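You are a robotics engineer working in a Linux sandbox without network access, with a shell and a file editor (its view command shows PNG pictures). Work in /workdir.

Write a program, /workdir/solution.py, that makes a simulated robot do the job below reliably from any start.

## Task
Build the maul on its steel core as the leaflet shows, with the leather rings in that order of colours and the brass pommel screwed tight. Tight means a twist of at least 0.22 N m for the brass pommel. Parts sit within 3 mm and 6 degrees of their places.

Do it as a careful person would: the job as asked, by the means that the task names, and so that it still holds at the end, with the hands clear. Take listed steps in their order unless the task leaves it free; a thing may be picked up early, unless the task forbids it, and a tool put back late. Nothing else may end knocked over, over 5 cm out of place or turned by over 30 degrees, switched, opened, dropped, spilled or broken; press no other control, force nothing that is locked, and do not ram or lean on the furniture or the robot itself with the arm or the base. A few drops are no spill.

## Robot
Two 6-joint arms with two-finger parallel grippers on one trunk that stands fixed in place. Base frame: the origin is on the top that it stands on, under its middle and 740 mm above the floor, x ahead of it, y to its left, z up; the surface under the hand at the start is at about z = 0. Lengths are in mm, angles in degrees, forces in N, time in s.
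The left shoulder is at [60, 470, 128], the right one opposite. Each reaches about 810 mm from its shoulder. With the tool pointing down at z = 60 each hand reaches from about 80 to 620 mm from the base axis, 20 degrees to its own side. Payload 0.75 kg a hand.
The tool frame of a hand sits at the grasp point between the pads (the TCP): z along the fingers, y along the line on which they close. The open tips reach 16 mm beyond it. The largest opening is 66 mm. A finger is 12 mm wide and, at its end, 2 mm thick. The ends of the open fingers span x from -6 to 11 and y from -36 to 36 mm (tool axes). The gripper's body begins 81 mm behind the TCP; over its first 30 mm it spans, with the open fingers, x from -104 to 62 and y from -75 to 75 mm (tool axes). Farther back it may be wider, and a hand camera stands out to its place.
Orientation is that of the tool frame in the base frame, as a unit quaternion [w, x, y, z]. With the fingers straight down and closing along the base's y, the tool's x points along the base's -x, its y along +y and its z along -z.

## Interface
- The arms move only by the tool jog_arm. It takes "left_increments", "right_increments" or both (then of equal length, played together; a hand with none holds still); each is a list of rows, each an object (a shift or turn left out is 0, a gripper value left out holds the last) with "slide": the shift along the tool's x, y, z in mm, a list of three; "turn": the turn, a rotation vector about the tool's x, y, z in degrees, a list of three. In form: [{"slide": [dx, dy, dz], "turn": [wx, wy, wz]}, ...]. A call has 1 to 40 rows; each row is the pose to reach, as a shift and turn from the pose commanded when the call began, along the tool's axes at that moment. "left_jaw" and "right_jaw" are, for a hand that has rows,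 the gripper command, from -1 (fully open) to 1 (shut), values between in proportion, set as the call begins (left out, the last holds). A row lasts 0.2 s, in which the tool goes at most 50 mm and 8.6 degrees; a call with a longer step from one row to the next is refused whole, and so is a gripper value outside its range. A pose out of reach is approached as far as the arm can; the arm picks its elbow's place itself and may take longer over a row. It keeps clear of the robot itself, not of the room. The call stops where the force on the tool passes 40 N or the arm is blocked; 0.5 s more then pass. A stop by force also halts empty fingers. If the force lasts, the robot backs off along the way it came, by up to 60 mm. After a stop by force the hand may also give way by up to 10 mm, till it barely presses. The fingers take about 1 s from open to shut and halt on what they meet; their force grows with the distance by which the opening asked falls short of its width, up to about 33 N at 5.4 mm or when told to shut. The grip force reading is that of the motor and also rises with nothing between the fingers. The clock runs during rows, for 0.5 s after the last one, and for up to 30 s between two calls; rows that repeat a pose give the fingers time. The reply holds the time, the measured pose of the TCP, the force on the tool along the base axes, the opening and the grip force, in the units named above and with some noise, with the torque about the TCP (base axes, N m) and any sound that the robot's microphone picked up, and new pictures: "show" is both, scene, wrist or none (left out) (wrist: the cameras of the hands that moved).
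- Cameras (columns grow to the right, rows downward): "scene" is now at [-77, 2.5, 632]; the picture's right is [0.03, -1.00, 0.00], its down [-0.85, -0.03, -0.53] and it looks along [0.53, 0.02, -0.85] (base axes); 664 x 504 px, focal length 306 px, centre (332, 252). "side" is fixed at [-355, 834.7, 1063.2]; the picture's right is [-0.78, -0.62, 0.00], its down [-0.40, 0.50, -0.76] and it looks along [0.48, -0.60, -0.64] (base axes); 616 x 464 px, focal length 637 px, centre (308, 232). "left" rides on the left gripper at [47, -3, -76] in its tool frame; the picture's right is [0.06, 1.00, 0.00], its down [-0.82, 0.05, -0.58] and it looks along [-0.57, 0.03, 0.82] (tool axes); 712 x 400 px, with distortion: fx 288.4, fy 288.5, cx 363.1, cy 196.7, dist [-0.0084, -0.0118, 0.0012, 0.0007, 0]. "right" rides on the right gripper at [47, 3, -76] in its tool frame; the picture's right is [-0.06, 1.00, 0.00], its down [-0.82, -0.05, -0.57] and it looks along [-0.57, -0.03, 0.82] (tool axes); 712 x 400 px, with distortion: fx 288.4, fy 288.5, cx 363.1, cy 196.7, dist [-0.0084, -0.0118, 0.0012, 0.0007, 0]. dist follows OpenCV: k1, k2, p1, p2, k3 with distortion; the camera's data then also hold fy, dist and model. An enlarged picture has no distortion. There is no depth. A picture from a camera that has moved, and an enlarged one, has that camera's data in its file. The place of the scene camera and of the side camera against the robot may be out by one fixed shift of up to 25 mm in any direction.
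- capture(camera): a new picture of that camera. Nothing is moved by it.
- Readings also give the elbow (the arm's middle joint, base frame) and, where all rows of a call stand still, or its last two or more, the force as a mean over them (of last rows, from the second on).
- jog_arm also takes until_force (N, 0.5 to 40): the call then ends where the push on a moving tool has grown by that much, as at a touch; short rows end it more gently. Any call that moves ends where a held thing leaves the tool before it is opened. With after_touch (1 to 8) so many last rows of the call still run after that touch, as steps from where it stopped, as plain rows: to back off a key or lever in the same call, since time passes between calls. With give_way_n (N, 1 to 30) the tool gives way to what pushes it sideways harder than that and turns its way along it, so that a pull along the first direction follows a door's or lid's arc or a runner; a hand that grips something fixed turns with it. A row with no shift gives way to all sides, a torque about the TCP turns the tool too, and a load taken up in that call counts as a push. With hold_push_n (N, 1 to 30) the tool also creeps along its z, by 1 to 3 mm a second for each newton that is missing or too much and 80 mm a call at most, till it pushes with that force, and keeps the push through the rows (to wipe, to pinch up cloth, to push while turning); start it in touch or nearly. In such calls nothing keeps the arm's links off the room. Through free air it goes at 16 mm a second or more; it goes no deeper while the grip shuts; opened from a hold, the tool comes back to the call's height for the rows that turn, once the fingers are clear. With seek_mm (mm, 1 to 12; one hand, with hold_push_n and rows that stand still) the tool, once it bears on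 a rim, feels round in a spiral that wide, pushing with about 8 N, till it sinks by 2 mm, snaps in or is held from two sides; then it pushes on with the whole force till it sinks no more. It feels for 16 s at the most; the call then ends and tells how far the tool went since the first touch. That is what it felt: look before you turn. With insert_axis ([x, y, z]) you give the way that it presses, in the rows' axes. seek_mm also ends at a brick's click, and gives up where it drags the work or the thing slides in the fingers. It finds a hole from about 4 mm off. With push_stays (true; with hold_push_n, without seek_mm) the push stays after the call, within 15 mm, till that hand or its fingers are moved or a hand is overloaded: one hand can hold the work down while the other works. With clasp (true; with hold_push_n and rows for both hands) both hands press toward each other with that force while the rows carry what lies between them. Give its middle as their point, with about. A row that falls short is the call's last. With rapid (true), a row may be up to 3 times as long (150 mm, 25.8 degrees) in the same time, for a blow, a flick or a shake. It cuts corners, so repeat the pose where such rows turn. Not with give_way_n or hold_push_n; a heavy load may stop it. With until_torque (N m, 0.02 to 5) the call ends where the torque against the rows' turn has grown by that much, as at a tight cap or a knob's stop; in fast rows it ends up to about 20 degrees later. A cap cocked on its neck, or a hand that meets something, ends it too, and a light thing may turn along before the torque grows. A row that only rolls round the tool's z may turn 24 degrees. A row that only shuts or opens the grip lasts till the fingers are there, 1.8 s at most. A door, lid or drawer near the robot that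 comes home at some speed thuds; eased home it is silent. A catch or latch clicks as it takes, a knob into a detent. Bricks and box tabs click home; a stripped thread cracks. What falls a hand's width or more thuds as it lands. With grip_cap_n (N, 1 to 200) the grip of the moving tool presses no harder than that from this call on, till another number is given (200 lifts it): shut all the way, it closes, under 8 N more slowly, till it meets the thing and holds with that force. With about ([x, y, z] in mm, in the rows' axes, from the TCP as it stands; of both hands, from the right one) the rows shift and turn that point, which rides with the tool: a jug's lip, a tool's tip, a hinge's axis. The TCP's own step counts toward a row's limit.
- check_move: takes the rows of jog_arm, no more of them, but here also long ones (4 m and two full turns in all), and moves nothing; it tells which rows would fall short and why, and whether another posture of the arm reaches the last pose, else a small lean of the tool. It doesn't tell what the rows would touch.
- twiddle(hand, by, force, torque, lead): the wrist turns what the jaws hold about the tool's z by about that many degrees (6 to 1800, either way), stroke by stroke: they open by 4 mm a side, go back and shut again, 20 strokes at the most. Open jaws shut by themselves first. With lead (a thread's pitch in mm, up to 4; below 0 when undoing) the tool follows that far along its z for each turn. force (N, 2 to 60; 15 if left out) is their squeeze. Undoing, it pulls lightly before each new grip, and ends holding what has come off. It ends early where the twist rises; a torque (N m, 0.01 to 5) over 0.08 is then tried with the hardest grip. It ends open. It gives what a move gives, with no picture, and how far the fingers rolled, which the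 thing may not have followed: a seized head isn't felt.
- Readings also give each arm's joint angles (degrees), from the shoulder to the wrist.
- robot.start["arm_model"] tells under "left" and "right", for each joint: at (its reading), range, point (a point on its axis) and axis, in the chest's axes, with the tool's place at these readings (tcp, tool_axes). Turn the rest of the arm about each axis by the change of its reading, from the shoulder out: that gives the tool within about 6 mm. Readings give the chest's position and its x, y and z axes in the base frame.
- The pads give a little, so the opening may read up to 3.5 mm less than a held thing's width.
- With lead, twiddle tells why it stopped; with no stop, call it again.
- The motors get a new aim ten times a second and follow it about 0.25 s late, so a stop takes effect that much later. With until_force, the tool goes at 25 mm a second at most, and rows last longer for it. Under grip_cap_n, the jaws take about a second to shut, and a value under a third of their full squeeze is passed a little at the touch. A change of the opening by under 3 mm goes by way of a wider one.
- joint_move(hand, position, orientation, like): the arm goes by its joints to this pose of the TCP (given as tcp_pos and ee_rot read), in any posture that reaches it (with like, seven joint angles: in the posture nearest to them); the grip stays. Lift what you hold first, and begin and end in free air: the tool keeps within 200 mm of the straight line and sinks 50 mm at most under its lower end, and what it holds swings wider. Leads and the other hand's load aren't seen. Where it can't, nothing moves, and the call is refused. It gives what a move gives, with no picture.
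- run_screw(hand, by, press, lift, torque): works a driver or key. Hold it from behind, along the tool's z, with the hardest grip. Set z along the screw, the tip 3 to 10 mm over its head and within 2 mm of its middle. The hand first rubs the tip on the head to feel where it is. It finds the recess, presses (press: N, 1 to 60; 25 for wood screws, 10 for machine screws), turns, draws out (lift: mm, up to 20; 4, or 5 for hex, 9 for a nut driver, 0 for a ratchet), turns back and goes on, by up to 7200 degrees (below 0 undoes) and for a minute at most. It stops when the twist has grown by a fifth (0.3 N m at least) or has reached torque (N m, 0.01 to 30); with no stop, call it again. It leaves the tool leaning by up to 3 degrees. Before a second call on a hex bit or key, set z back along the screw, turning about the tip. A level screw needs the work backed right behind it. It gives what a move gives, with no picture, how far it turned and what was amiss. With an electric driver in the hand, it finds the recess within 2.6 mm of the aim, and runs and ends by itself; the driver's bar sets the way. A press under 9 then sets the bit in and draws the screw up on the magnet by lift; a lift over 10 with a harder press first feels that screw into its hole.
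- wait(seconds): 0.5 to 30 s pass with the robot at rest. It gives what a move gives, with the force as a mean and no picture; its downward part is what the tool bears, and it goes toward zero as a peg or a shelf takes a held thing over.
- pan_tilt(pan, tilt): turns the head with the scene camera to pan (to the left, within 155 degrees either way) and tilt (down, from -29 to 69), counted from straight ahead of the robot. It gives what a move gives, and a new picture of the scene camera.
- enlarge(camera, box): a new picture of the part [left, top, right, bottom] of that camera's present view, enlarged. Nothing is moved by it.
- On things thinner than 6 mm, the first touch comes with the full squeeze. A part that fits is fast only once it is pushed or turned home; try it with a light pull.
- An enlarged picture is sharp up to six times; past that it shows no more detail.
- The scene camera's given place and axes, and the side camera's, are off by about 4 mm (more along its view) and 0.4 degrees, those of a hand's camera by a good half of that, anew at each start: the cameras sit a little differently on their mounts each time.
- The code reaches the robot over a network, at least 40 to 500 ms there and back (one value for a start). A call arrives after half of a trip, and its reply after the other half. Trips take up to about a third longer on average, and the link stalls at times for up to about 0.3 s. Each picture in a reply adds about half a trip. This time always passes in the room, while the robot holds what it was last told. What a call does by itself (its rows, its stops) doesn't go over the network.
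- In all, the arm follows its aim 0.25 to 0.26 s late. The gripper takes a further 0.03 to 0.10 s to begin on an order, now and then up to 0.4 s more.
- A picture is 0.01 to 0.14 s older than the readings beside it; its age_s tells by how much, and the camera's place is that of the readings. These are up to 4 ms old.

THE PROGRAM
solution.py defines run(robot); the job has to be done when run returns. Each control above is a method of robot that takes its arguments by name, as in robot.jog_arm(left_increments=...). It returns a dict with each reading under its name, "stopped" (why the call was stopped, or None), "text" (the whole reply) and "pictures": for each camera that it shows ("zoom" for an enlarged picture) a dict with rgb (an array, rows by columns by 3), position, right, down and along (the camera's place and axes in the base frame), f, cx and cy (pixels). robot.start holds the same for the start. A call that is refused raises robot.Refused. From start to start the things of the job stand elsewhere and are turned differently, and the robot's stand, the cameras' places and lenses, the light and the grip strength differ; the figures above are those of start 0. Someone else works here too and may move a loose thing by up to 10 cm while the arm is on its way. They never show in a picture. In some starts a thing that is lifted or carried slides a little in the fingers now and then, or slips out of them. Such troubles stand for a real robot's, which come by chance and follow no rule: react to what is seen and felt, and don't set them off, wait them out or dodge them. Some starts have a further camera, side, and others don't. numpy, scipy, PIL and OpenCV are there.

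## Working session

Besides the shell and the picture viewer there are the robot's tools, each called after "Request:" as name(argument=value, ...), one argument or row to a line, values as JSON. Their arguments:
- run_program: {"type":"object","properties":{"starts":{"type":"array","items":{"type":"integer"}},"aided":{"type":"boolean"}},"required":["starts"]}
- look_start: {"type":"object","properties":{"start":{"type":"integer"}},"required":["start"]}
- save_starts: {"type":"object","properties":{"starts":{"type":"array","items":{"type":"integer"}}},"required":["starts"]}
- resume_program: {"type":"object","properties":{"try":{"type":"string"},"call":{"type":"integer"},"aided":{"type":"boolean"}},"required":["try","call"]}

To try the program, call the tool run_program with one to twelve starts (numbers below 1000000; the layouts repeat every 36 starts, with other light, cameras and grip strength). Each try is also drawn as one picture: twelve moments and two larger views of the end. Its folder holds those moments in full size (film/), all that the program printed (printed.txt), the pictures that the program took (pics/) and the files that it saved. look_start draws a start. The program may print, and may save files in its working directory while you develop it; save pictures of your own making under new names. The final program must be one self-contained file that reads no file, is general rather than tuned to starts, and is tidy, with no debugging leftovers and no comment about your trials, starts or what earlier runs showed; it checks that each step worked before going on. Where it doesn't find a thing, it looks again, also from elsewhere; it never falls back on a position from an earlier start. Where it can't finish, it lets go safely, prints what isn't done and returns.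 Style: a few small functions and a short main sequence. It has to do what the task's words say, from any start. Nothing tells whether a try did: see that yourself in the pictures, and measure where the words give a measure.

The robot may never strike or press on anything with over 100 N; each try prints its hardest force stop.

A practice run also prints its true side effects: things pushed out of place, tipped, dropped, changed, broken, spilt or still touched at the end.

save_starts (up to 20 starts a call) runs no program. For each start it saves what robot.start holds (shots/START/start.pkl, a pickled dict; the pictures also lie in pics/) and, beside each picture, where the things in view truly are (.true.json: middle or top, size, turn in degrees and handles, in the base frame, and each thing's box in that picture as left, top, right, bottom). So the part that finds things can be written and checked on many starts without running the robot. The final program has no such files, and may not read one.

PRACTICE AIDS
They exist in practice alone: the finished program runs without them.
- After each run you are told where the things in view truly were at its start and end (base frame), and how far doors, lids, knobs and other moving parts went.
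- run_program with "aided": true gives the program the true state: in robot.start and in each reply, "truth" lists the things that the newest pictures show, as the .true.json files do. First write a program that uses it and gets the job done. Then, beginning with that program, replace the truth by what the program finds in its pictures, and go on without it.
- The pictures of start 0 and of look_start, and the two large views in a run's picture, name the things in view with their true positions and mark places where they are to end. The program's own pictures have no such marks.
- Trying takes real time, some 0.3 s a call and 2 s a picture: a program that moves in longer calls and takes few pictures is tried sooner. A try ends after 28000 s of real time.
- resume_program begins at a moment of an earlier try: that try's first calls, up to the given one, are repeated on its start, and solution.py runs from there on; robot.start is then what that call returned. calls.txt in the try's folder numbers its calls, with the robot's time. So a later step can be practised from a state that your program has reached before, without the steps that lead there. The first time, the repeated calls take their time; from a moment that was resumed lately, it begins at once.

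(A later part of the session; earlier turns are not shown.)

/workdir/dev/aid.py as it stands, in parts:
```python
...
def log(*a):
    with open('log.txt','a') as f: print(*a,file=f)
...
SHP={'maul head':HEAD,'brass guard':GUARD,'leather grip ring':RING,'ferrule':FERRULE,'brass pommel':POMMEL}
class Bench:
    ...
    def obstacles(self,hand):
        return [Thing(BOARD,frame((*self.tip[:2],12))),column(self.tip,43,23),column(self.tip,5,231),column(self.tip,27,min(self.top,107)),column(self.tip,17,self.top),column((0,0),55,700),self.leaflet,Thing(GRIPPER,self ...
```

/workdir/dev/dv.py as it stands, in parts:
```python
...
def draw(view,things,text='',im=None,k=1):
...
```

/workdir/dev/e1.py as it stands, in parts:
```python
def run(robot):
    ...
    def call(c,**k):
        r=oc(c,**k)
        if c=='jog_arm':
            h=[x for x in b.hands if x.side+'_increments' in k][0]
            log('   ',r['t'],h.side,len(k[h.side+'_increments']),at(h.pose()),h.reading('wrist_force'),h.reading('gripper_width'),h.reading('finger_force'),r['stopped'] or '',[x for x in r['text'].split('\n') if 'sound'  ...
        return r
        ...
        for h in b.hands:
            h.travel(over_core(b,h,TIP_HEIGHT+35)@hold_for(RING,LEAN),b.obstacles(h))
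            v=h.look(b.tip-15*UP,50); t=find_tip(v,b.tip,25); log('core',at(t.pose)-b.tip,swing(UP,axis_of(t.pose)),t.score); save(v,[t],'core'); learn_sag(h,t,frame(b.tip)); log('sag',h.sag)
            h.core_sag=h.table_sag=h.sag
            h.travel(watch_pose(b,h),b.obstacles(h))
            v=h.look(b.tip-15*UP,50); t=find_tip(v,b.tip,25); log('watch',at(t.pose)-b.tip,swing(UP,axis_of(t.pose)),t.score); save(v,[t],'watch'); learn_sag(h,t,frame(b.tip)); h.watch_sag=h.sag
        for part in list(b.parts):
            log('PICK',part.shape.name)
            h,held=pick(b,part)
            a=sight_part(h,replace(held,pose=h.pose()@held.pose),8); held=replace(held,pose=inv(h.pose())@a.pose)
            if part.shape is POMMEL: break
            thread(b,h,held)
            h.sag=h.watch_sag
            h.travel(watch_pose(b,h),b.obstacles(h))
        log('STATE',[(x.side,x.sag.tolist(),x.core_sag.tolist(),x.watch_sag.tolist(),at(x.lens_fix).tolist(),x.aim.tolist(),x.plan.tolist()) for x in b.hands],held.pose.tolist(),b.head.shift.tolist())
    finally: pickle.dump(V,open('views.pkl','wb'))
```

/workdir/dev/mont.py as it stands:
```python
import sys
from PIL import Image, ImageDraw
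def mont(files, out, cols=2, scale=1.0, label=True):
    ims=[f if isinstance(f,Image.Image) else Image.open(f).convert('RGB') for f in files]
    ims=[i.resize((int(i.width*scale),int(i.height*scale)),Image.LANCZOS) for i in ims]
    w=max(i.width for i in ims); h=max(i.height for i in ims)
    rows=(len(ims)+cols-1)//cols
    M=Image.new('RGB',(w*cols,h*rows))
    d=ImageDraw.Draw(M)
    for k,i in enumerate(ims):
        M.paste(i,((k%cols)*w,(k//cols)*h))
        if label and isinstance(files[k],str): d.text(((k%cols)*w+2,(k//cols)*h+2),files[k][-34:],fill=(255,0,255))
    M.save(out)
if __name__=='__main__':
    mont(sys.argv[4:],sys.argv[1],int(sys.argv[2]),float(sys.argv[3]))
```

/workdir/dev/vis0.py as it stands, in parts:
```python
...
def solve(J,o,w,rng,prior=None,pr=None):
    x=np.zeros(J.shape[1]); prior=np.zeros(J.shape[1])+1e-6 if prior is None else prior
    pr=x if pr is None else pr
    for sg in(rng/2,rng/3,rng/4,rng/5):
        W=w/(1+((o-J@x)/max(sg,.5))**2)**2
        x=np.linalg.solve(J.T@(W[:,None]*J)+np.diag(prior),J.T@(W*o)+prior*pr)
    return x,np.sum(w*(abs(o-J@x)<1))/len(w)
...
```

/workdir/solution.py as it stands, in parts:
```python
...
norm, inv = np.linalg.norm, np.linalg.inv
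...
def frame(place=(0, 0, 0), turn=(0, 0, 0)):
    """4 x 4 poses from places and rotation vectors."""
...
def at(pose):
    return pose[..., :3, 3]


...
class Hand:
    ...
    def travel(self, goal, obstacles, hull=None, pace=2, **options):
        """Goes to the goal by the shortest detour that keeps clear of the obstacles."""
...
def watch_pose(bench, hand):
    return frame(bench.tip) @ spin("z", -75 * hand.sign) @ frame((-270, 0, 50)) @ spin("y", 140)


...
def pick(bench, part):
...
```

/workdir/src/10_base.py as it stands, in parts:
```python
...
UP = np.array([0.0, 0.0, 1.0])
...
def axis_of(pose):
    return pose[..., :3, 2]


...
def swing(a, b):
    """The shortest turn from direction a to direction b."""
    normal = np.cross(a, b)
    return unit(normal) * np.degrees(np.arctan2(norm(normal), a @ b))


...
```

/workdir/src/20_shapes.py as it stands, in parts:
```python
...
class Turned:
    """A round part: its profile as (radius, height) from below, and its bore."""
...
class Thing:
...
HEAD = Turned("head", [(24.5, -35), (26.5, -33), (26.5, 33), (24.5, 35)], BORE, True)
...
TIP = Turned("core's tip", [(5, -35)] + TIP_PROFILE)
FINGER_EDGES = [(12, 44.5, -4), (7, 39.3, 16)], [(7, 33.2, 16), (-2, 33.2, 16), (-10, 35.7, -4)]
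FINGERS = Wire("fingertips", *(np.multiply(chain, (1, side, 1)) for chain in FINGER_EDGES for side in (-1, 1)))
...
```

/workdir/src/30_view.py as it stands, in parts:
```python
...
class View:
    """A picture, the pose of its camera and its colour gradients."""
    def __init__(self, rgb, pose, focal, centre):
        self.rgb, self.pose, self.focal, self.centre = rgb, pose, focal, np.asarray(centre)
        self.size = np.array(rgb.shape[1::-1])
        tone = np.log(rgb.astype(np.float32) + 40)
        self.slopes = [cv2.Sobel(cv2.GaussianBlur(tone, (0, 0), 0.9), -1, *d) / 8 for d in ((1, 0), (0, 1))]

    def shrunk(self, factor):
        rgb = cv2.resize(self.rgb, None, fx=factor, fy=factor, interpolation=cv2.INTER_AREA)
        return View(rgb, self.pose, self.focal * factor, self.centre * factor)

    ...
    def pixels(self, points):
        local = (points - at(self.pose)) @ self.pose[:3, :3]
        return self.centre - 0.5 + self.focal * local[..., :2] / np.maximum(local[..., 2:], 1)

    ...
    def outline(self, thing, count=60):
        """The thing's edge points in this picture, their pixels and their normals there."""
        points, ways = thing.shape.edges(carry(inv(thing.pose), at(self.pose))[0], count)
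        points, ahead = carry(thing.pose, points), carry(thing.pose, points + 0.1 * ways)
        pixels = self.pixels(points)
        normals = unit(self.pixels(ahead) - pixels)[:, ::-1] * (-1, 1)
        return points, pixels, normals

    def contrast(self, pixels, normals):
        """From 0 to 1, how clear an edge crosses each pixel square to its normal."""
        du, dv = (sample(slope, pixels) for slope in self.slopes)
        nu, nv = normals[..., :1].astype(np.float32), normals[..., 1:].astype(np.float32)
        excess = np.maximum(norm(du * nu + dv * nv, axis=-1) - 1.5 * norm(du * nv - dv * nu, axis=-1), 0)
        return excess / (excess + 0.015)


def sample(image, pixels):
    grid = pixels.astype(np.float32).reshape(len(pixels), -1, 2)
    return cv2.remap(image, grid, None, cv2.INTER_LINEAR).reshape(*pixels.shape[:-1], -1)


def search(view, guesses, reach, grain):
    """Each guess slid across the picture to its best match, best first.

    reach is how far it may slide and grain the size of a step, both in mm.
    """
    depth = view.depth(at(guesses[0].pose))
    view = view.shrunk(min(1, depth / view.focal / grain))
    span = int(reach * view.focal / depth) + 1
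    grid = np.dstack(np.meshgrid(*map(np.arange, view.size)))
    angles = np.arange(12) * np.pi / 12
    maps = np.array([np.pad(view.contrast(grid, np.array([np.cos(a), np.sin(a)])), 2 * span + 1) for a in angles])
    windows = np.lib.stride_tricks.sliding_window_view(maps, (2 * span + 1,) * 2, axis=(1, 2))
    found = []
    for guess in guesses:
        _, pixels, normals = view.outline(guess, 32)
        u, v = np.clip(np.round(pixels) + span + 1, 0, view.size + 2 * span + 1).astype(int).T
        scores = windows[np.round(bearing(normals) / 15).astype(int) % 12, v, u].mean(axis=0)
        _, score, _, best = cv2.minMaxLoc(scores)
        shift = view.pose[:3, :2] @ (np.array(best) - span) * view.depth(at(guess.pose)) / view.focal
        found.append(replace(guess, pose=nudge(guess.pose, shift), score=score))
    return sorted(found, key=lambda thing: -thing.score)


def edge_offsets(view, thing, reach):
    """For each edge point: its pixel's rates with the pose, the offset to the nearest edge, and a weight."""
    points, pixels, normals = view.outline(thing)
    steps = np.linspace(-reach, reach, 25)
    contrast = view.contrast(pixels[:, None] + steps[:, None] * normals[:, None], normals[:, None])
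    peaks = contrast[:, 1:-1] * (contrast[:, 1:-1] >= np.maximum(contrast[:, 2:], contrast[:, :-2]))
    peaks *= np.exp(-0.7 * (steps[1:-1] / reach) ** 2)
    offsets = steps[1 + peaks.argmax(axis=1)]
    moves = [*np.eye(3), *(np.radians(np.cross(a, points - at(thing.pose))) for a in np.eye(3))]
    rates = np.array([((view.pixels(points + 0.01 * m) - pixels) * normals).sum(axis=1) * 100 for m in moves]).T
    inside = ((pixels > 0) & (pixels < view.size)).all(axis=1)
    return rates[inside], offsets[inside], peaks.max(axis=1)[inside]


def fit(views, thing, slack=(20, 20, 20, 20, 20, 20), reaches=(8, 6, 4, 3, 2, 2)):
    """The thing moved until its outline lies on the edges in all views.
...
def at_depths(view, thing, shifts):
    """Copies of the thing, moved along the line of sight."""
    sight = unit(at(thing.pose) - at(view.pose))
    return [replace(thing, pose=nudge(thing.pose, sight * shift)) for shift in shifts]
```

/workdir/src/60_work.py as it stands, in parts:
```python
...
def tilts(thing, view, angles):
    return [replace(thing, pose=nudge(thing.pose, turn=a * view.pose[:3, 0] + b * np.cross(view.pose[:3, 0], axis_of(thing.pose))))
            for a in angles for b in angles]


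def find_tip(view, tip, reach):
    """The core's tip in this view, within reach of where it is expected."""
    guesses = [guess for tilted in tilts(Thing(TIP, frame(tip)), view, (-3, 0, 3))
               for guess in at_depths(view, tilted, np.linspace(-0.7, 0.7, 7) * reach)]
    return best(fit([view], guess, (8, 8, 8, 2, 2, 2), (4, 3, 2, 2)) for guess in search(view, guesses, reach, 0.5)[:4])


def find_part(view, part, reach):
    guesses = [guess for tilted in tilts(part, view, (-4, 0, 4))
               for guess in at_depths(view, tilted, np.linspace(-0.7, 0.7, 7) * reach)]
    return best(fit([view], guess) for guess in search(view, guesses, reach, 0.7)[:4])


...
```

```bash
cd /workdir && python3 - <<'E'
def sub(f,a,b):
    s=open(f).read(); assert a in s,(f,a); open(f,'w').write(s.replace(a,b))
sub('dev/e1.py',"            h,held=pick(b,part)\n","""            try: h,held=pick(b,part)
            except Setback as e:
                log('SETBACK',e)
                for h in b.hands: h.sag=h.watch_sag; h.travel(watch_pose(b,h),b.obstacles(h))
                tr=[t for t in rig.call('capture',camera='scene')['truth'] if SHP.get(t['name']) is part.shape and norm(t['centre'][:2]-b.tip[:2])>10 and min(norm(t['centre']-at(p.pose)) for p in b.parts)>5]
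                part.pose=frame(tr[0]['centre']); h,held=pick(b,part)
""")
E
cat src/*.py dev/aid.py dev/e1.py > solution.py
```

```text
(no output)
```

Request:
run_program(
  starts=[3],
  aided=true,
)

```text
start 3: the program crashed; ended at 89 s after 71 calls; force stops 1, the hardest at 40 N; side effects: maul guard is still touched; picture: runs/012_start3/film.png
truly, at the start (base frame, mm): maul head middle [345.0, 162.0, 47.0], turned 45.0 degrees; brass guard middle [254.0, -188.0, 19.0], turned 121.0 degrees; leather grip ring middle [228.0, -259.0, 9.0], turned -119.0 degrees; leather grip ring middle [492.0, 27.0, 9.0], turned -17.0 degrees; leather grip ring middle [281.0, -29.0, 21.0], turned 68.0 degrees; leather grip ring middle [428.0, 97.0, 21.0], turned -132.0 degrees; leather grip ring middle [507.0, -119.0, 9.0], turned 115.0 degrees; leather grip ring middle [298.0, 89.0, 21.0], turned 147.0 degrees; ferrule middle [283.0, 253.0, 17.0], turned -126.0 degrees; brass pommel middle [215.0, -59.0, 11.0], turned 9.0 degrees; maul core middle [360.0, 5.0, 122.0], turned -90.0 degrees; maul kit board middle [360.0, 5.0, 12.0], turned -90.0 degrees; leaflet middle [612.0, 288.0, 133.0], turned -92.0 degrees; polishing cloth middle [354.0, 483.0, 15.0], its own corners [[396.0, 429.0, 1.0], [434.0, 554.0, 1.0], [428.0, 555.0, 1.0], [255.0, 512.0, 1.0]], 36% lying open
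truly, at the end (base frame, mm): maul head middle [360.0, 5.0, 59.0], turned 88.0 degrees; brass guard middle [359.0, 4.0, 241.0], turned -82.0 degrees; leather grip ring middle [228.0, -259.0, 9.0], turned -119.0 degrees; leather grip ring middle [492.0, 27.0, 9.0], turned -17.0 degrees; leather grip ring middle [281.0, -29.0, 21.0], turned 68.0 degrees; leather grip ring middle [428.0, 97.0, 21.0], turned -132.0 degrees; leather grip ring middle [507.0, -119.0, 9.0], turned 115.0 degrees; leather grip ring middle [298.0, 89.0, 21.0], turned 147.0 degrees; ferrule middle [283.0, 253.0, 17.0], turned -126.0 degrees; brass pommel middle [215.0, -59.0, 11.0], turned 9.0 degrees; maul core middle [360.0, 5.0, 122.0], turned -90.0 degrees; maul kit board middle [360.0, 5.0, 12.0], turned -90.0 degrees; polishing cloth middle [354.0, 483.0, 15.0], its own corners [[396.0, 429.0, 1.0], [434.0, 554.0, 1.0], [428.0, 555.0, 1.0], [255.0, 512.0, 1.0]], 36% lying open; leaflet middle [612.0, 288.0, 133.0], turned -92.0 degrees
Traceback (most recent call last):
  File "solution.py", line 748, in run
    thread(b,h,held)
    ~~~~~~^^^^^^^^^^
  File "solution.py", line 667, in thread
    seen, views = sight_over_core(bench, hand, held)
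                  ~~~~~~~~~~~~~~~^^^^^^^^^^^^^^^^^^^
  File "solution.py", line 652, in sight_over_core
    raise Setback("the core is not where it was")
<run_path>.Setback: the core is not where it was
```

```bash
cd /workdir; grep -v '^    ' runs/012_start3/log.txt | cut -c1-330 | tail -n +10; grep stopped runs/012_start3/log.txt
```

```text
PICK head
sight 7 head [-0.8  8.3  4. ] [-0.6 -1.7  0. ] 0.67
sight 8 head [-0.3  1.3 -1. ] [-0.8 -1.   0. ] 0.72
sight 9 head [-1.2  2.  -0.9] [-0.6 -0.5 -0. ] 0.77
over [ 1.6 -1.4 66. ] [ 2.3 -3.6 -3.1] [-0.6  1.6  0. ] 0.31593618 [([363.0, 3.0, 296.0], 1)]
over [-7.8 -3.3 41.1] [-8.1 -2.9  0.3] [ 0.7 -0.   0. ] 0.17153254 [([361.0, 5.0, 271.0], 2)]
in [-3.9  1.6 25.8]
low 90.91061603782205 [0. 0. 0.]
[('maul head', [364.0, 6.0, 266.0], 2), ('maul core', [360.0, 5.0, 122.0], 0), ('maul kit board', [360.0, 5.0, 12.0], 0)]
PICK brass guard
sight 15 brass guard [0.5 6.  2.7] [ 0.9 -0.6  0. ] 0.67
sight 16 brass guard [-0.2 -0.2 -0.9] [-0.3  0.1  0. ] 0.59
sight 17 brass guard [ 1.5 -0.7 -0.8] [-0.2  0.   0. ] 0.62
over [ 1.8  2.9 28.3] [ 3.9  3.6 -1.8] [-1.5  2.5  0. ] 0.2622898 [([361.0, 7.0, 257.0], 1)]
    51.2 left 6 [361.7  11.9 292.1] [-3.1  4.6 -4.6] 53.3 32.5 stopped in row 6 (left hand): the force on the tool passed its limit at 40 N (the readings are from after the stop); the commanded pose is now the measured one 
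```

```bash
cd /workdir && python3 dev/mont.py tmp/m.png 3 0.7 $(ls runs/012_start3/d0*.jpg | sed -n '1p;9,13p;16,18p'); grep -B6 -A8 stopped runs/012_start3/log.txt | cut -c1-110
```

```text
    43.8 left 1 [359.9   7.1 303.7] [ 13.3 -22.6   9.8] 53.3 33.0  
    44.6 left 1 [358.4   6.4 300.8] [ 14.  -22.1   9.8] 53.3 32.5  
    45.4 left 1 [358.6   6.5 299.2] [ 13.2 -21.1   9.4] 53.3 33.1  
over [-7.8 -3.3 41.1] [-8.1 -2.9  0.3] [ 0.7 -0.   0. ] 0.17153254 [([361.0, 5.0, 271.0], 2)]
    49.1 left 8 [362.6  11.7 294.9] [  6.6 -14.8  16.5] 53.3 33.0  
in [-3.9  1.6 25.8]
    51.2 left 6 [361.7  11.9 292.1] [-3.1  4.6 -4.6] 53.3 32.5 stopped in row 6 (left hand): the force on the 
low 90.91061603782205 [0. 0. 0.]
[('maul head', [364.0, 6.0, 266.0], 2), ('maul core', [360.0, 5.0, 122.0], 0), ('maul kit board', [360.0, 5.0,
    52.5 left 1 [362.2  12.3 292.1] [1.2 0.1 0.2] 66.0 0.0  
    54.2 left 5 [323.5  69.4 319.6] [  7.2 -14.8   5.6] 66.0 0.0  
    56.4 left 8 [289.8 267.6 283.6] [10.9 -6.3  5.1] 66.0 0.1  
PICK brass guard
    63.5 right 30 [ 256.3 -174.9   74.8] [ -7.1 -16.1  -1.4] 60.0 0.0  
sight 15 brass guard [0.5 6.  2.7] [ 0.9 -0.6  0. ] 0.67
```

View /workdir/tmp/m.png

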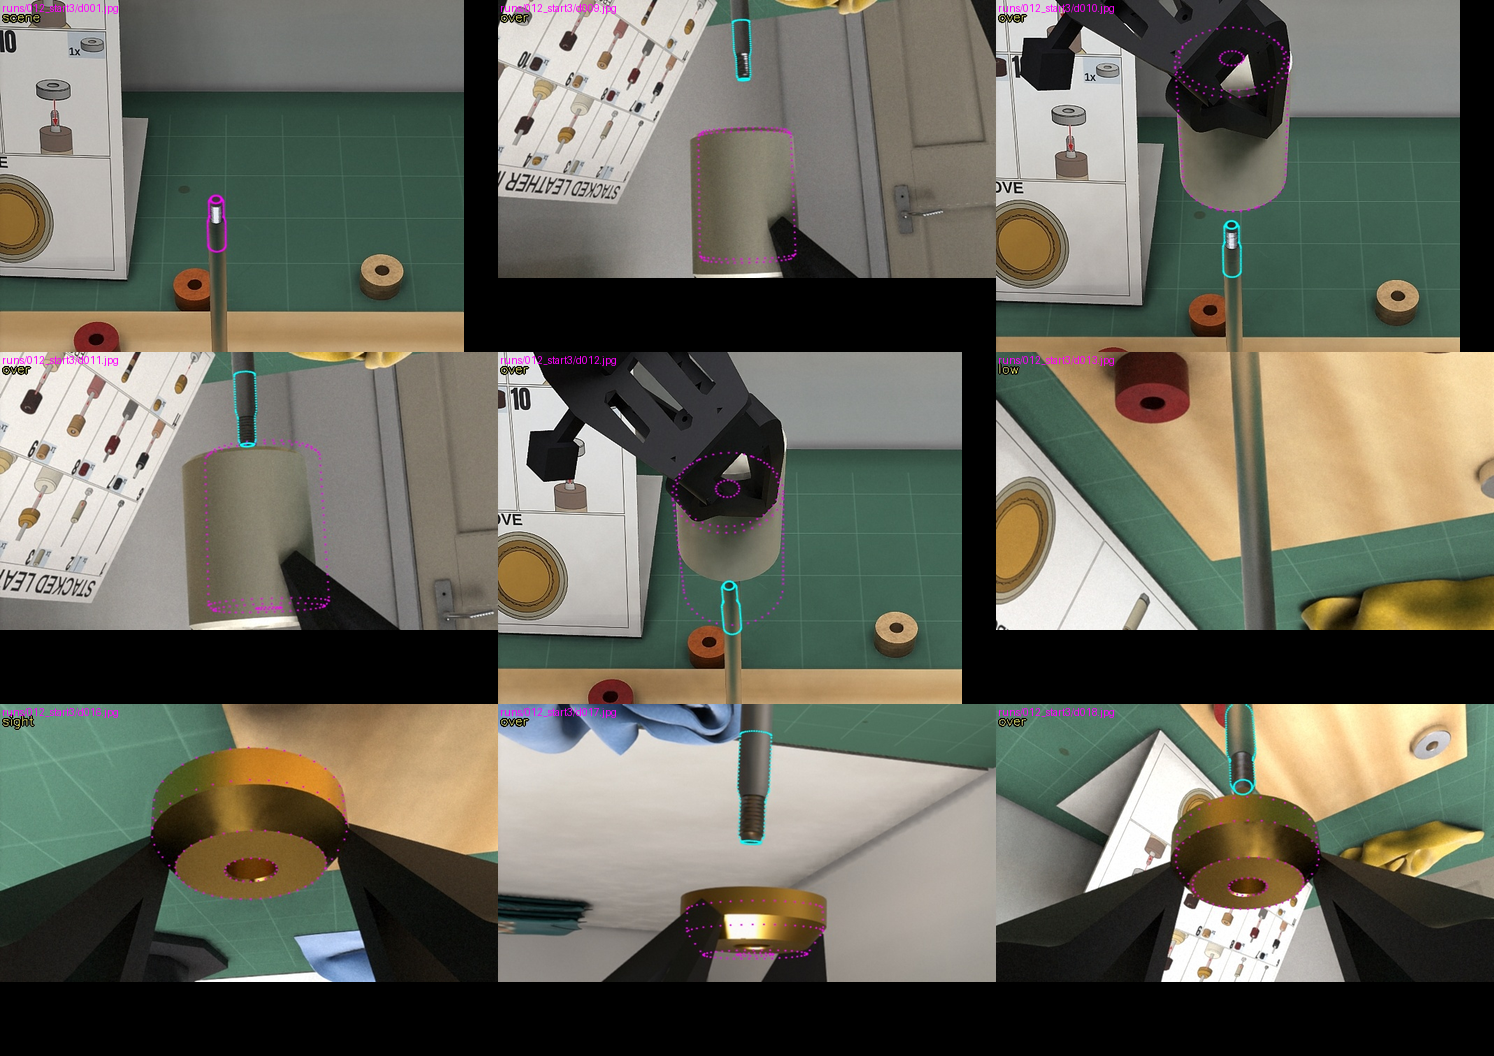

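```bash
cd /workdir && cat > dev/ed.py <<'E'
def sub(f,a,b):
    s=open(f).read(); assert a in s,(f,a); open(f,'w').write(s.replace(a,b))
def cut(f,a,b,new):
    s=open(f).read(); i=s.index(a); j=s.index(b,i) if b else len(s); open(f,'w').write(s[:i]+new+s[j:])
E
python3 - <<'E'
exec(open('dev/ed.py').read())
f='src/30_view.py'
cut(f,"        tone = np.log","    def shrunk",'''        tone = cv2.GaussianBlur(rgb.astype(np.float32), (0, 0), 0.9)
        self.slopes = [cv2.Sobel(tone, -1, *way) / 8 for way in ((1, 0), (0, 1))]
        self.light = cv2.blur(tone, (5, 5)) + 40

''')
cut(f,"    def contrast","def sample",'''    def contrast(self, pixels, normals, light):
        """From 0 to 1, how clear an edge crosses each pixel square to its normal."""
        du, dv = (sample(slope, pixels) / light for slope in self.slopes)
        nu, nv = normals[..., :1].astype(np.float32), normals[..., 1:].astype(np.float32)
        excess = np.maximum(norm(du * nu + dv * nv, axis=-1) - 1.5 * norm(du * nv - dv * nu, axis=-1), 0)
        return excess / (excess + 0.015)


''')
sub(f,"np.array([np.cos(a), np.sin(a)])), 2","np.array([np.cos(a), np.sin(a)]), view.light), 2")
sub(f,"    contrast = view.contrast(pixels[:, None] + steps[:, None] * normals[:, None], normals[:, None])",
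"    light = np.maximum(sample(view.light, pixels[:, None]), 40)\n    contrast = view.contrast(pixels[:, None] + steps[:, None] * normals[:, None], normals[:, None], light)")
E
cd dev; cat > a3.py <<'E'
from dv import *
for r in('008','012'):
    V=pickle.load(open(f'../runs/{r}_start3/views.pkl','rb'))
    for i,v in enumerate(V): print(r,i,v[0],round(v[3]),at(v[2]),v[4])
V=pickle.load(open(f'../runs/008_start3/views.pkl','rb'));W=pickle.load(open(f'../runs/012_start3/views.pkl','rb'))
def crop(v,x,y,w,h,k): return Image.fromarray(cv2.resize(v[1][y:y+h,x:x+w],None,fx=k,fy=k,interpolation=cv2.INTER_CUBIC))
mont([crop(V[10],280,100,150,200,4),crop(W[18],240,0,250,400,2)],'../tmp/m.png',2)
E
python3 a3.py
```

```text
008 0 left 607 [273.8 147.2 346.3] [363.  274.4]
008 1 right 603 [ 286.4 -114.3  344.4] [350.9 273.8]
008 2 left 450 [309.5  76.6 313.5] [351.3 315.6]
008 3 left 1195 [281.  283.9 303.5] [387.5 242.7]
008 4 right 427 [313.1 -63.9 312. ] [363.  300.8]
008 5 right 1180 [ 282.2 -270.9  303. ] [328.4 248.9]
008 6 right 368 [309.4  72.5 143.9] [357.  261.8]
008 7 right 400 [310.8  82.  114.4] [367.6 283.2]
008 8 right 353 [313.7 -63.2 345.6] [358.4 252.2]
008 9 left 977 [275.3 290.  303.4] [382.8 -14.1]
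008 10 left 1719 [275.3 290.  303.5] [376.9 228.7]
008 11 left 1214 [274.9 290.4 303.7] [371.1 162.2]
008 12 left 594 [275.3 290.4 304. ] [353.1 367.1]
008 13 left 562 [220.  -95.9 107.9] [369.  391.7]
008 14 left 732 [ 221.3 -103.    77.3] [365.5 368.6]
008 15 left 639 [238.2 -40.7 147.4] [361.3 286.5]
008 16 right 1002 [ 277.7 -272.2  311.1] [120.9 694.7]
008 17 right 1712 [ 277.7 -272.2  311.1] [329.3 344.4]
008 18 left 258 [237.  -41.3 147.2] [362.7 196.7]
012 0 left 607 [273.7 147.1 346.4] [363.  274.4]
012 1 right 603 [ 286.4 -114.3  344.3] [350.9 273.8]
012 2 scene 1508 [-77.1  -0.1 631.8] [346.7 667.7]
012 3 left 436 [311.2  72.8 315. ] [346.9 306.3]
012 4 left 1482 [262.7 352.6 314.5] [396.6 211.2]
012 5 right 423 [312.3 -62.2 312.4] [371.1 298.6]
012 6 right 1463 [ 264.4 -340.   314.3] [319.5 221. ]
012 7 left 396 [307.8 257.5 150.9] [355.8 280.3]
012 8 left 433 [310.7 246.8 122.8] [353.2 304.3]
012 9 left 375 [307.3 255.1 147.2] [356.6 266.3]
012 10 right 971 [ 249.9 -357.7  322.8] [332.6  79.6]
012 11 scene 1508 [-69.   -8.9 641.3] [374.6 704.4]
012 12 right 1199 [ 249.7 -357.7  322.9] [331.8  97.9]
012 13 scene 1508 [-69.   -8.9 641.3] [370.1 675.5]
012 14 right 1684 [ 249.6 -357.8  323.1] [360.2 574.8]
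012 15 right 550 [274.5 -95.6 108.6] [360.9 383.2]
012 16 right 731 [ 273.7 -102.9   85.9] [364.8 445.1]
012 17 right 587 [275.9 -90.8 107.7] [361.2 305.3]
012 18 left 1669 [261.  355.  310.6] [405.9 160.2]
012 19 right 447 [313.5 -62.8 308.5] [360.5 314.1]
012 20 left 1717 [260.8 355.  310.8] [401.  197.4]
012 21 right 559 [309.7 -66.9 289.2] [361.1 389.1]
```

View /workdir/tmp/m.png

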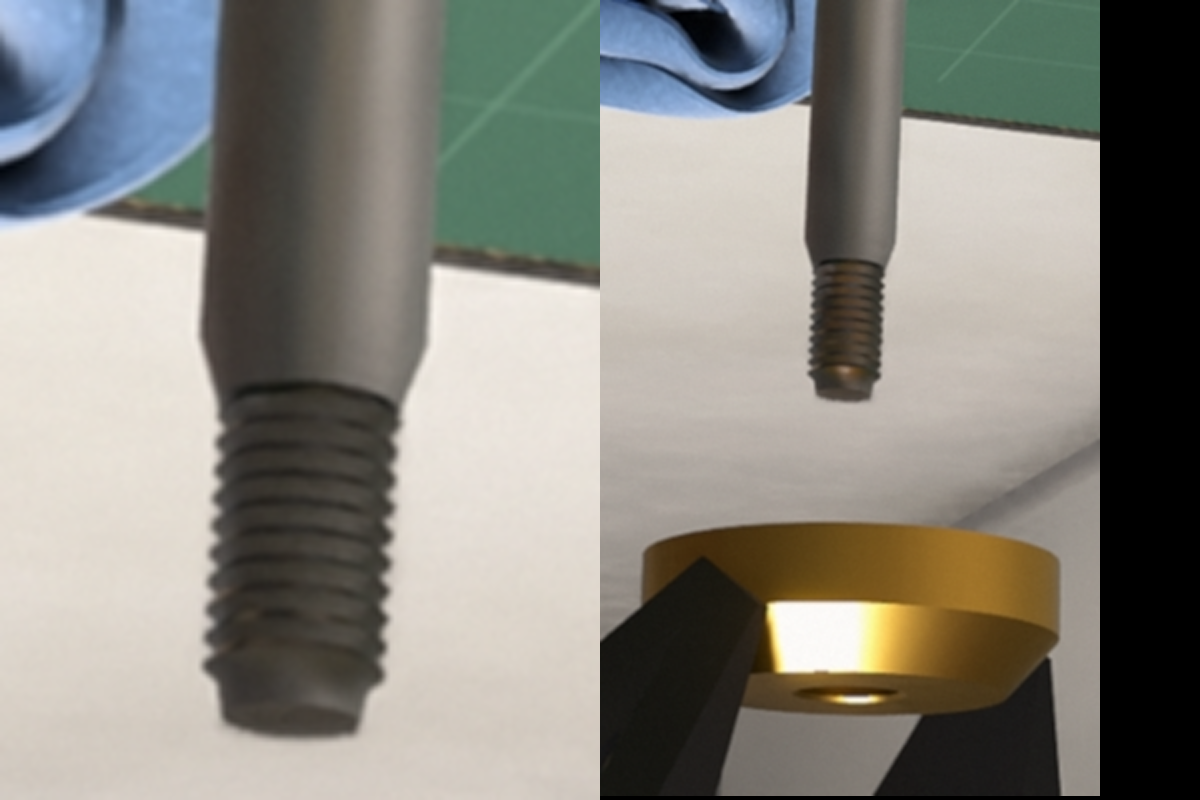

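```bash
cd /workdir/dev; cat > prof.py <<'E'
from dv import *
from scipy.optimize import minimize
np.set_printoptions(precision=2)
def V(r,i,_c={}):
    if r not in _c: _c[r]=pickle.load(open(f'../runs/{r}/views.pkl','rb'))
    v=_c[r][i]; w=View(*v[1:5]); w.truth=v[5]; return w
def refine(mk,p,items,free):
    "alternate pose fit and linear shape update"
    p=np.array(p,float); things=[replace(t,shape=mk(p)) for v,t in items]
    for it in range(8):
        H=np.zeros((len(free),)*2); g=np.zeros(len(free))
        for k,(v,_) in enumerate(items):
            t=things[k]=fit([v],replace(things[k],shape=mk(p)),reaches=(5,4,3))
            reach=5 if it<4 else 3
            pts,px,n=v.outline(t); ins=((px>0)&(px<v.size)).all(axis=1)
            R,o,w=edge_offsets(v,t,reach); w=w/(1+(o/(reach/2))**2)**2
            S=[]
            for j in free:
                q=p.copy(); q[j]+=1e-5; S.append(((v.outline(replace(t,shape=mk(q)))[1]-px)*n).sum(1)[ins]*1e5)
            S=np.array(S).T; A=R.T*w@R+1e-3*np.eye(6); S=S-R@np.linalg.solve(A,R.T*w@S)
            H+=S.T*w@S; g+=S.T*w@o
        p[free]+=np.linalg.solve(H+np.eye(len(free)),g)
    print(p,[round(float(t.score),2) for t in things])
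    return things
def loc(v,shape,c,reach=18):
    return v,find_part(v,Thing(shape,frame(c)),reach)
if __name__=='__main__':
    A,B='008_start3','012_start3'; ims=[]
    mk=lambda p:Turned('h',[(p[1],-p[3]),(p[0],-p[2]),(p[0],p[2]),(p[1],p[3])],(p[4],p[4]))
    p=[27,25,33,35,5.6]; s=mk(p)
    it=[loc(V(A,6),s,(345,162,47)),loc(V(A,7),s,(345,162,47)),loc(V(A,9),s,(360,10,286)),loc(V(B,7),s,(345,162,47)),loc(V(B,10),s,(358,-10,296),25),loc(V(A,12),s,(360,5,90))]
    T=refine(mk,p,it,[0,1,2,4]); print([at(t.pose) for t in T]); ims+=[draw(v,[t]) for (v,_),t in zip(it,T)][2:5:2]
    mk=lambda p:Turned('g',[(p[0],-p[3]),(p[0],p[2]),(p[1],p[3])],(p[4],p[4]))
    p=[22,16.5,0.5,7,5.8]; s=mk(p)
    it=[loc(V(A,13),s,(254,-188,19)),loc(V(A,14),s,(254,-188,19)),loc(V(A,15),s,(273,-116,93)),loc(V(B,15),s,(254,-188,19)),loc(V(B,16),s,(254,-188,19)),loc(V(B,18),s,(360,10,257)),loc(V(B,19),s,(361,7,257))]
    T=refine(mk,p,it,[1,2,3,4]); print([at(t.pose) for t in T]); ims+=[draw(v,[t]) for (v,_),t in zip(it,T)][4:6]
    mk=lambda p:Turned('t',[(p[0],-35),(p[0],p[1]),(p[2],p[3]),(p[2],p[4]),(p[5],0)])
    p=[5,-17,3.8,-14,-2,3]; s=mk(p)
    it=[(v,find_tip(v,np.array([360,5,231.]),20)) for v in [V(A,2),V(A,3),V(A,4),V(A,5),V(A,10),V(A,17),V(B,2),V(B,4),V(B,6),V(B,10),V(B,18),V(B,19)]]
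    T=refine(mk,p,it,[1,2,3,4,5]); print([at(t.pose) for t in T]); ims+=[draw(v,[t]) for (v,_),t in zip(it,T)][4:6]
    mont(ims,'../tmp/m.png',2)
E
python3 prof.py
```

```text
[26.84 24.88 32.98 35.    5.6 ] [0.7, 0.77, 0.66, 0.68, 0.69, 0.58]
[array([345.11, 159.67,  48.88]), array([345.23, 162.85,  45.84]), array([358.41,  18.02, 287.95]), array([344.7 , 169.06,  49.98]), array([354.29, -19.85, 301.92]), array([357.26,  14.71,  93.71])]
[22.   16.51  0.96  7.06  5.98] [0.82, 0.81, 0.8, 0.85, 0.84, 0.38, 0.8]
[array([ 257.09, -187.28,   20.27]), array([ 255.18, -189.95,   16.24]), array([ 274.26, -118.3 ,   89.95]), array([ 253.84, -185.18,   18.69]), array([ 253.13, -191.18,   15.99]), array([357.37,  19.79, 257.19]), array([359.78,   4.65, 259.61])]
[  5.   -17.8    3.95 -13.75  -2.31   2.95] [0.81, 0.66, 0.79, 0.68, 0.63, 0.57, 0.65, 0.66, 0.67, 0.67, 0.66, 0.6]
[array([351.02,   0.47, 230.2 ]), array([364.61,   2.49, 236.82]), array([351.43,   4.67, 227.24]), array([366.2 ,  21.19, 229.7 ]), array([357.73,  12.63, 232.98]), array([358.46,  -2.66, 233.25]), array([334.97,  13.25, 237.74]), array([365.24,   2.17, 239.26]), array([366.61,  22.59, 229.23]), array([359.63,   5.76, 230.48]), array([357.27,  14.1 , 233.37]), array([358.85,   3.26, 232.5 ])]
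```

```bash
cd /workdir && python3 - <<'E'
exec(open('dev/ed.py').read())
cut('src/20_shapes.py','BORE = ','FINGER_EDGES =','''HEAD = Turned("head", [(25, -35), (27, -33), (27, 33), (25, 35)], (5.7, 5.7), True)
GUARD = Turned("brass guard", [(22, -7), (22, 1), (16.5, 7)], (6, 6))
RING = Turned("leather ring", [(16.5, -8.5), (16.5, 8.5)], (5.8, 5.8), True)
FERRULE = Turned("ferrule", [(17, -5), (17, 5)], (6, 6), True)
POMMEL = Turned("brass pommel", [(18.5, -11), (18.5, 3), (14.5, 7), (9, 9.5), (3, 11)], (4.5, 0))
TIP = Turned("core's tip", [(5, -35), (5, -17.8), (3.9, -13.8), (3.9, -2.3), (3, 0)])
''')
E
cd dev; cat > a3.py <<'E'
from prof import *
A,B='008_start3','012_start3'
for g in(1,1.6,2.2):
    def W(r,i):
        v=V(r,i); return View(((v.rgb/255.)**g*255).astype(np.float32),v.pose,v.focal,v.centre)
    o=[]
    for (r,i,j),s,c in(((A,9,10),HEAD,(362,7,285)),((B,10,10),HEAD,(363,3,296)),((B,12,12),HEAD,(361,5,271)),((B,18,18),GUARD,(361,7,257)),((B,19,19),GUARD,(361,7,257)),((B,20,20),GUARD,(359,4,241)),((B,21,21),GUARD,(359,4,241)),((B,11,11),HEAD,(363,3,296)),((B,13,13),HEAD,(361,5,271))):
        p=find_part(W(r,i),Thing(s,frame(c)),20); t=find_tip(W(r,j),np.array([360,5,231.]),14)
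        print(g,r,i,at(p.pose)-c-(at(t.pose)-[360,5,231]),at(t.pose)-[360,5,231],round(p.score,2),round(t.score,2))
E
python3 a3.py
```

```text
1 008_start3 9 [-1.56  4.27  1.16] [-1.95  6.52  1.82] 0.63 0.6
1 012_start3 10 [ -9.77 -28.01   7.69] [ 1.25  5.93 -1.84] 0.68 0.67
1 012_start3 12 [ -3.36 -12.88   5.4 ] [-0.86 -1.63 -2.11] 0.39 0.58
1 012_start3 18 [-1.78  6.53 -0.62] [-1.91  6.23  1.9 ] 0.35 0.61
1 012_start3 19 [0.42 0.16 1.31] [-1.72 -2.64  1.42] 0.8 0.55
1 012_start3 20 [  7.49 -20.69 -12.54] [-2.36  8.08  8.43] 0.31 0.41
1 012_start3 21 [ 0.22 -2.15 21.34] [ -1.44  -0.23 -18.01] 0.81 0.38
1 012_start3 11 [-13.35  -0.62  12.96] [ 3.47  0.14 -3.25] 0.45 0.62
1 012_start3 13 [ 5.13 -1.85 16.81] [-12.55   1.03  -8.78] 0.42 0.52
1.6 008_start3 9 [-1.21  2.99  0.77] [-2.27  7.7   2.14] 0.66 0.62
1.6 012_start3 10 [ -9.1  -25.67   7.02] [ 0.46  3.19 -1.1 ] 0.7 0.67
1.6 012_start3 12 [-2.66 -5.74  2.63] [-2.22 -6.14 -0.92] 0.55 0.59
1.6 012_start3 18 [ -2.99 -10.3  -20.72] [-2.71  9.15  2.59] 0.35 0.62
1.6 012_start3 19 [-0.16 -0.67  2.57] [-1.19 -1.89  0.23] 0.78 0.56
1.6 012_start3 20 [  8.07 -22.71  -4.2 ] [-3.1  10.63  0.16] 0.31 0.52
1.6 012_start3 21 [ 0.61 -1.56 20.89] [ -1.84  -0.82 -17.53] 0.8 0.39
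1.6 012_start3 11 [-13.36  -0.63  12.99] [ 3.41  0.14 -3.21] 0.44 0.6
1.6 012_start3 13 [ 5.14 -1.88 16.97] [-12.3    1.06  -9.2 ] 0.42 0.53
2.2 008_start3 9 [-1.33  3.25  0.79] [-2.16  7.44  2.11] 0.67 0.61
2.2 012_start3 10 [ -9.5  -26.92   7.3 ] [ 0.84  4.32 -1.38] 0.7 0.64
2.2 012_start3 12 [ -6.38 -20.49   7.06] [-1.27 -2.98 -1.66] 0.57 0.56
2.2 012_start3 18 [ -2.92  -1.38 -19.3 ] [-3.03 10.26  2.89] 0.4 0.63
2.2 012_start3 19 [0.46 0.07 0.37] [-1.82 -2.67  2.47] 0.75 0.59
2.2 012_start3 20 [  8.21 -23.13 -13.1 ] [-3.15 10.91  9.03] 0.31 0.43
2.2 012_start3 21 [ 1.03 -1.83 20.82] [ -2.29  -0.6  -17.42] 0.79 0.39
2.2 012_start3 11 [-12.48  -1.23  20.82] [  2.4    0.72 -10.95] 0.43 0.45
2.2 012_start3 13 [ 4.25 -1.91 17.9 ] [-12.01   1.09  -9.56] 0.39 0.51
```

```bash
cd /workdir/dev; cat > a3.py <<'E'
from prof import *
A,B='008_start3','012_start3';ims=[]
for (r,i,j),s,c in(((B,10,10),HEAD,(363,3,296)),((B,12,12),HEAD,(361,5,271)),((B,18,18),GUARD,(361,7,257)),((B,20,20),GUARD,(359,4,241)),((B,21,21),GUARD,(359,4,241)),((B,13,13),HEAD,(361,5,271))):
    v=V(r,i);p=find_part(v,Thing(s,frame(c)),20); t=find_tip(v,np.array([360,5,231.]),14); ims.append(draw(v,[p,t]).crop((100,0,600,400)))
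mont(ims,'../tmp/m.png',3)
E
python3 a3.py
```

```text
(no output)
```

View /workdir/tmp/m.png

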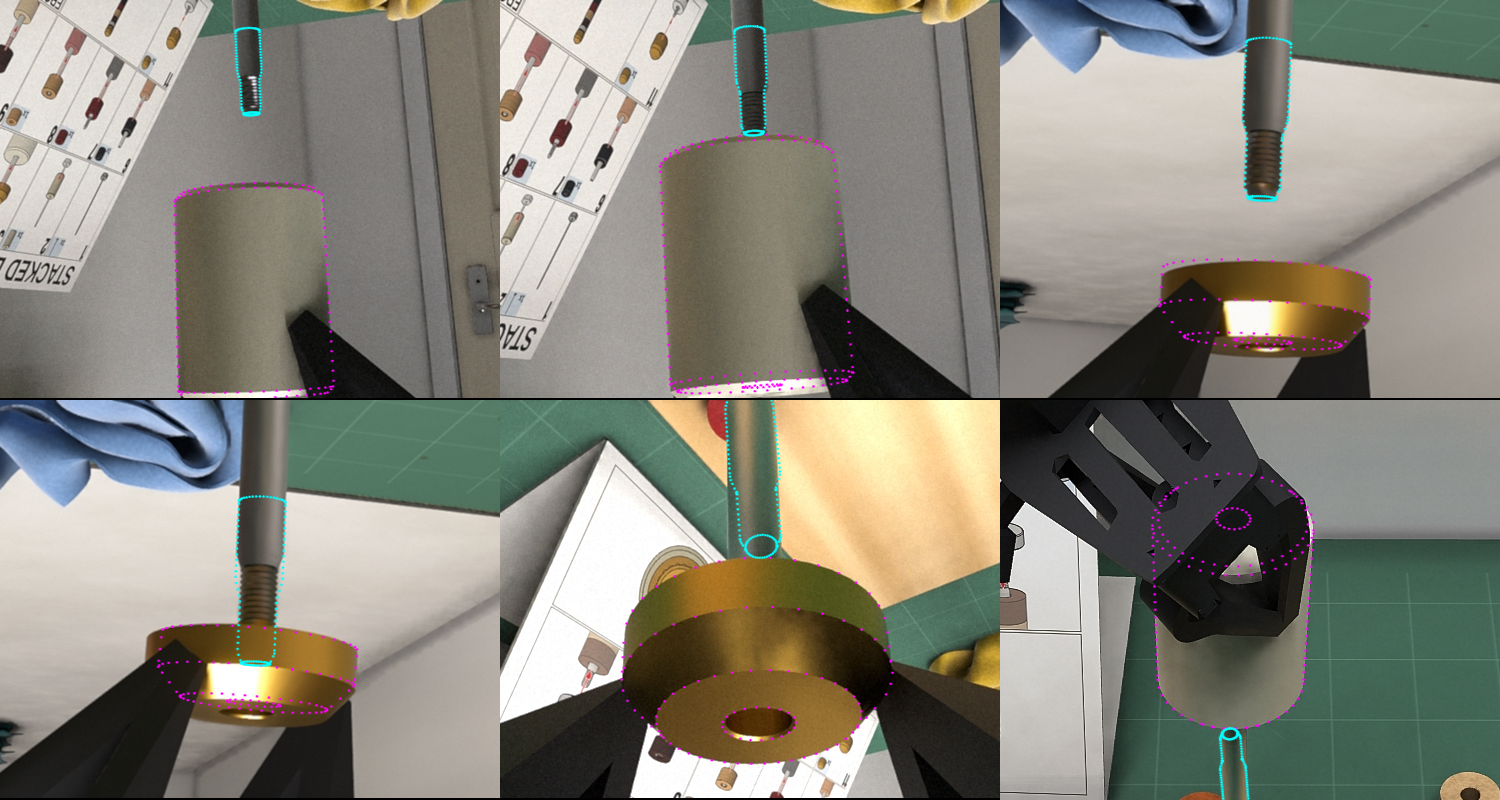

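```bash
cd /workdir/dev; cat > a3.py <<'E'
from prof import *
A,B='008_start3','012_start3';ims=[]
v=V(B,18); part=Thing(GUARD,frame((361,7,257)))
gs=[g for t in tilts(part,v,(-4,0,4)) for g in at_depths(v,t,np.linspace(-14,14,7))]
for g in search(v,gs,20,.7)[:12]:
    f=fit([v],g); print(at(g.pose),swing(UP,axis_of(g.pose)),round(g.score,2),at(f.pose),swing(UP,axis_of(f.pose)),round(f.score,2))
g=search(v,[at_depths(v,part,[-12])[0]],20,.7)[0]; f=fit([v],g); print(g.score,f.score)
mont([draw(v,[t],k=3).crop((750,700,1500,1150)) for t in (g,f)],'../tmp/m.png',2)
E
python3 a3.py
```

```text
[363.47  -1.71 254.91] [ 3.81  1.21 -0.  ] 0.62 [364.44  -0.24 254.8 ] [ 2.85  0.47 -0.  ] 0.31
[358.97  11.37 257.01] [ 3.81  1.21 -0.  ] 0.61 [357.35  19.57 258.22] [ 2.41 -0.56  0.  ] 0.34
[361.5    2.5  255.63] [ 3.81  1.21 -0.  ] 0.6 [359.89   8.38 256.09] [ 3.12  1.05 -0.  ] 0.31
[358.38  16.03 257.68] [ 3.81  1.21 -0.  ] 0.6 [357.31  19.76 258.28] [ 2.48 -0.43  0.  ] 0.35
[360.23   6.93 256.32] [ 3.81  1.21 -0.  ] 0.6 [357.79  18.14 257.5 ] [ 3.77 -0.06  0.  ] 0.32
[356.44  20.25 258.39] [ 3.81  1.21 -0.  ] 0.6 [357.26  19.86 258.29] [ 2.44 -0.54  0.  ] 0.34
[364.75  -6.15 254.22] [ 3.81  1.21 -0.  ] 0.59 [363.3   -0.82 254.72] [ 2.44  1.78 -0.  ] 0.3
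[360.31   6.78 257.02] [0. 0. 0.] 0.57 [357.33  20.29 259.61] [-0.95  0.62  0.  ] 0.66
[359.12  16.09 258.34] [0. 0. 0.] 0.57 [357.27  20.47 259.64] [-0.94  0.63  0.  ] 0.66
[359.04  11.22 257.71] [0. 0. 0.] 0.57 [357.34  20.24 259.61] [-0.96  0.62  0.  ] 0.66
[364.11  -1.33 254.16] [ 5.02 -2.59  0.  ] 0.57 [357.65  18.58 256.96] [ 6.18  0.85 -0.  ] 0.28
[361.54   7.53 255.56] [ 5.02 -2.59  0.  ] 0.57 [357.84  17.65 256.95] [ 5.29  0.16 -0.  ] 0.26
0.5420782566070557 0.659642
```

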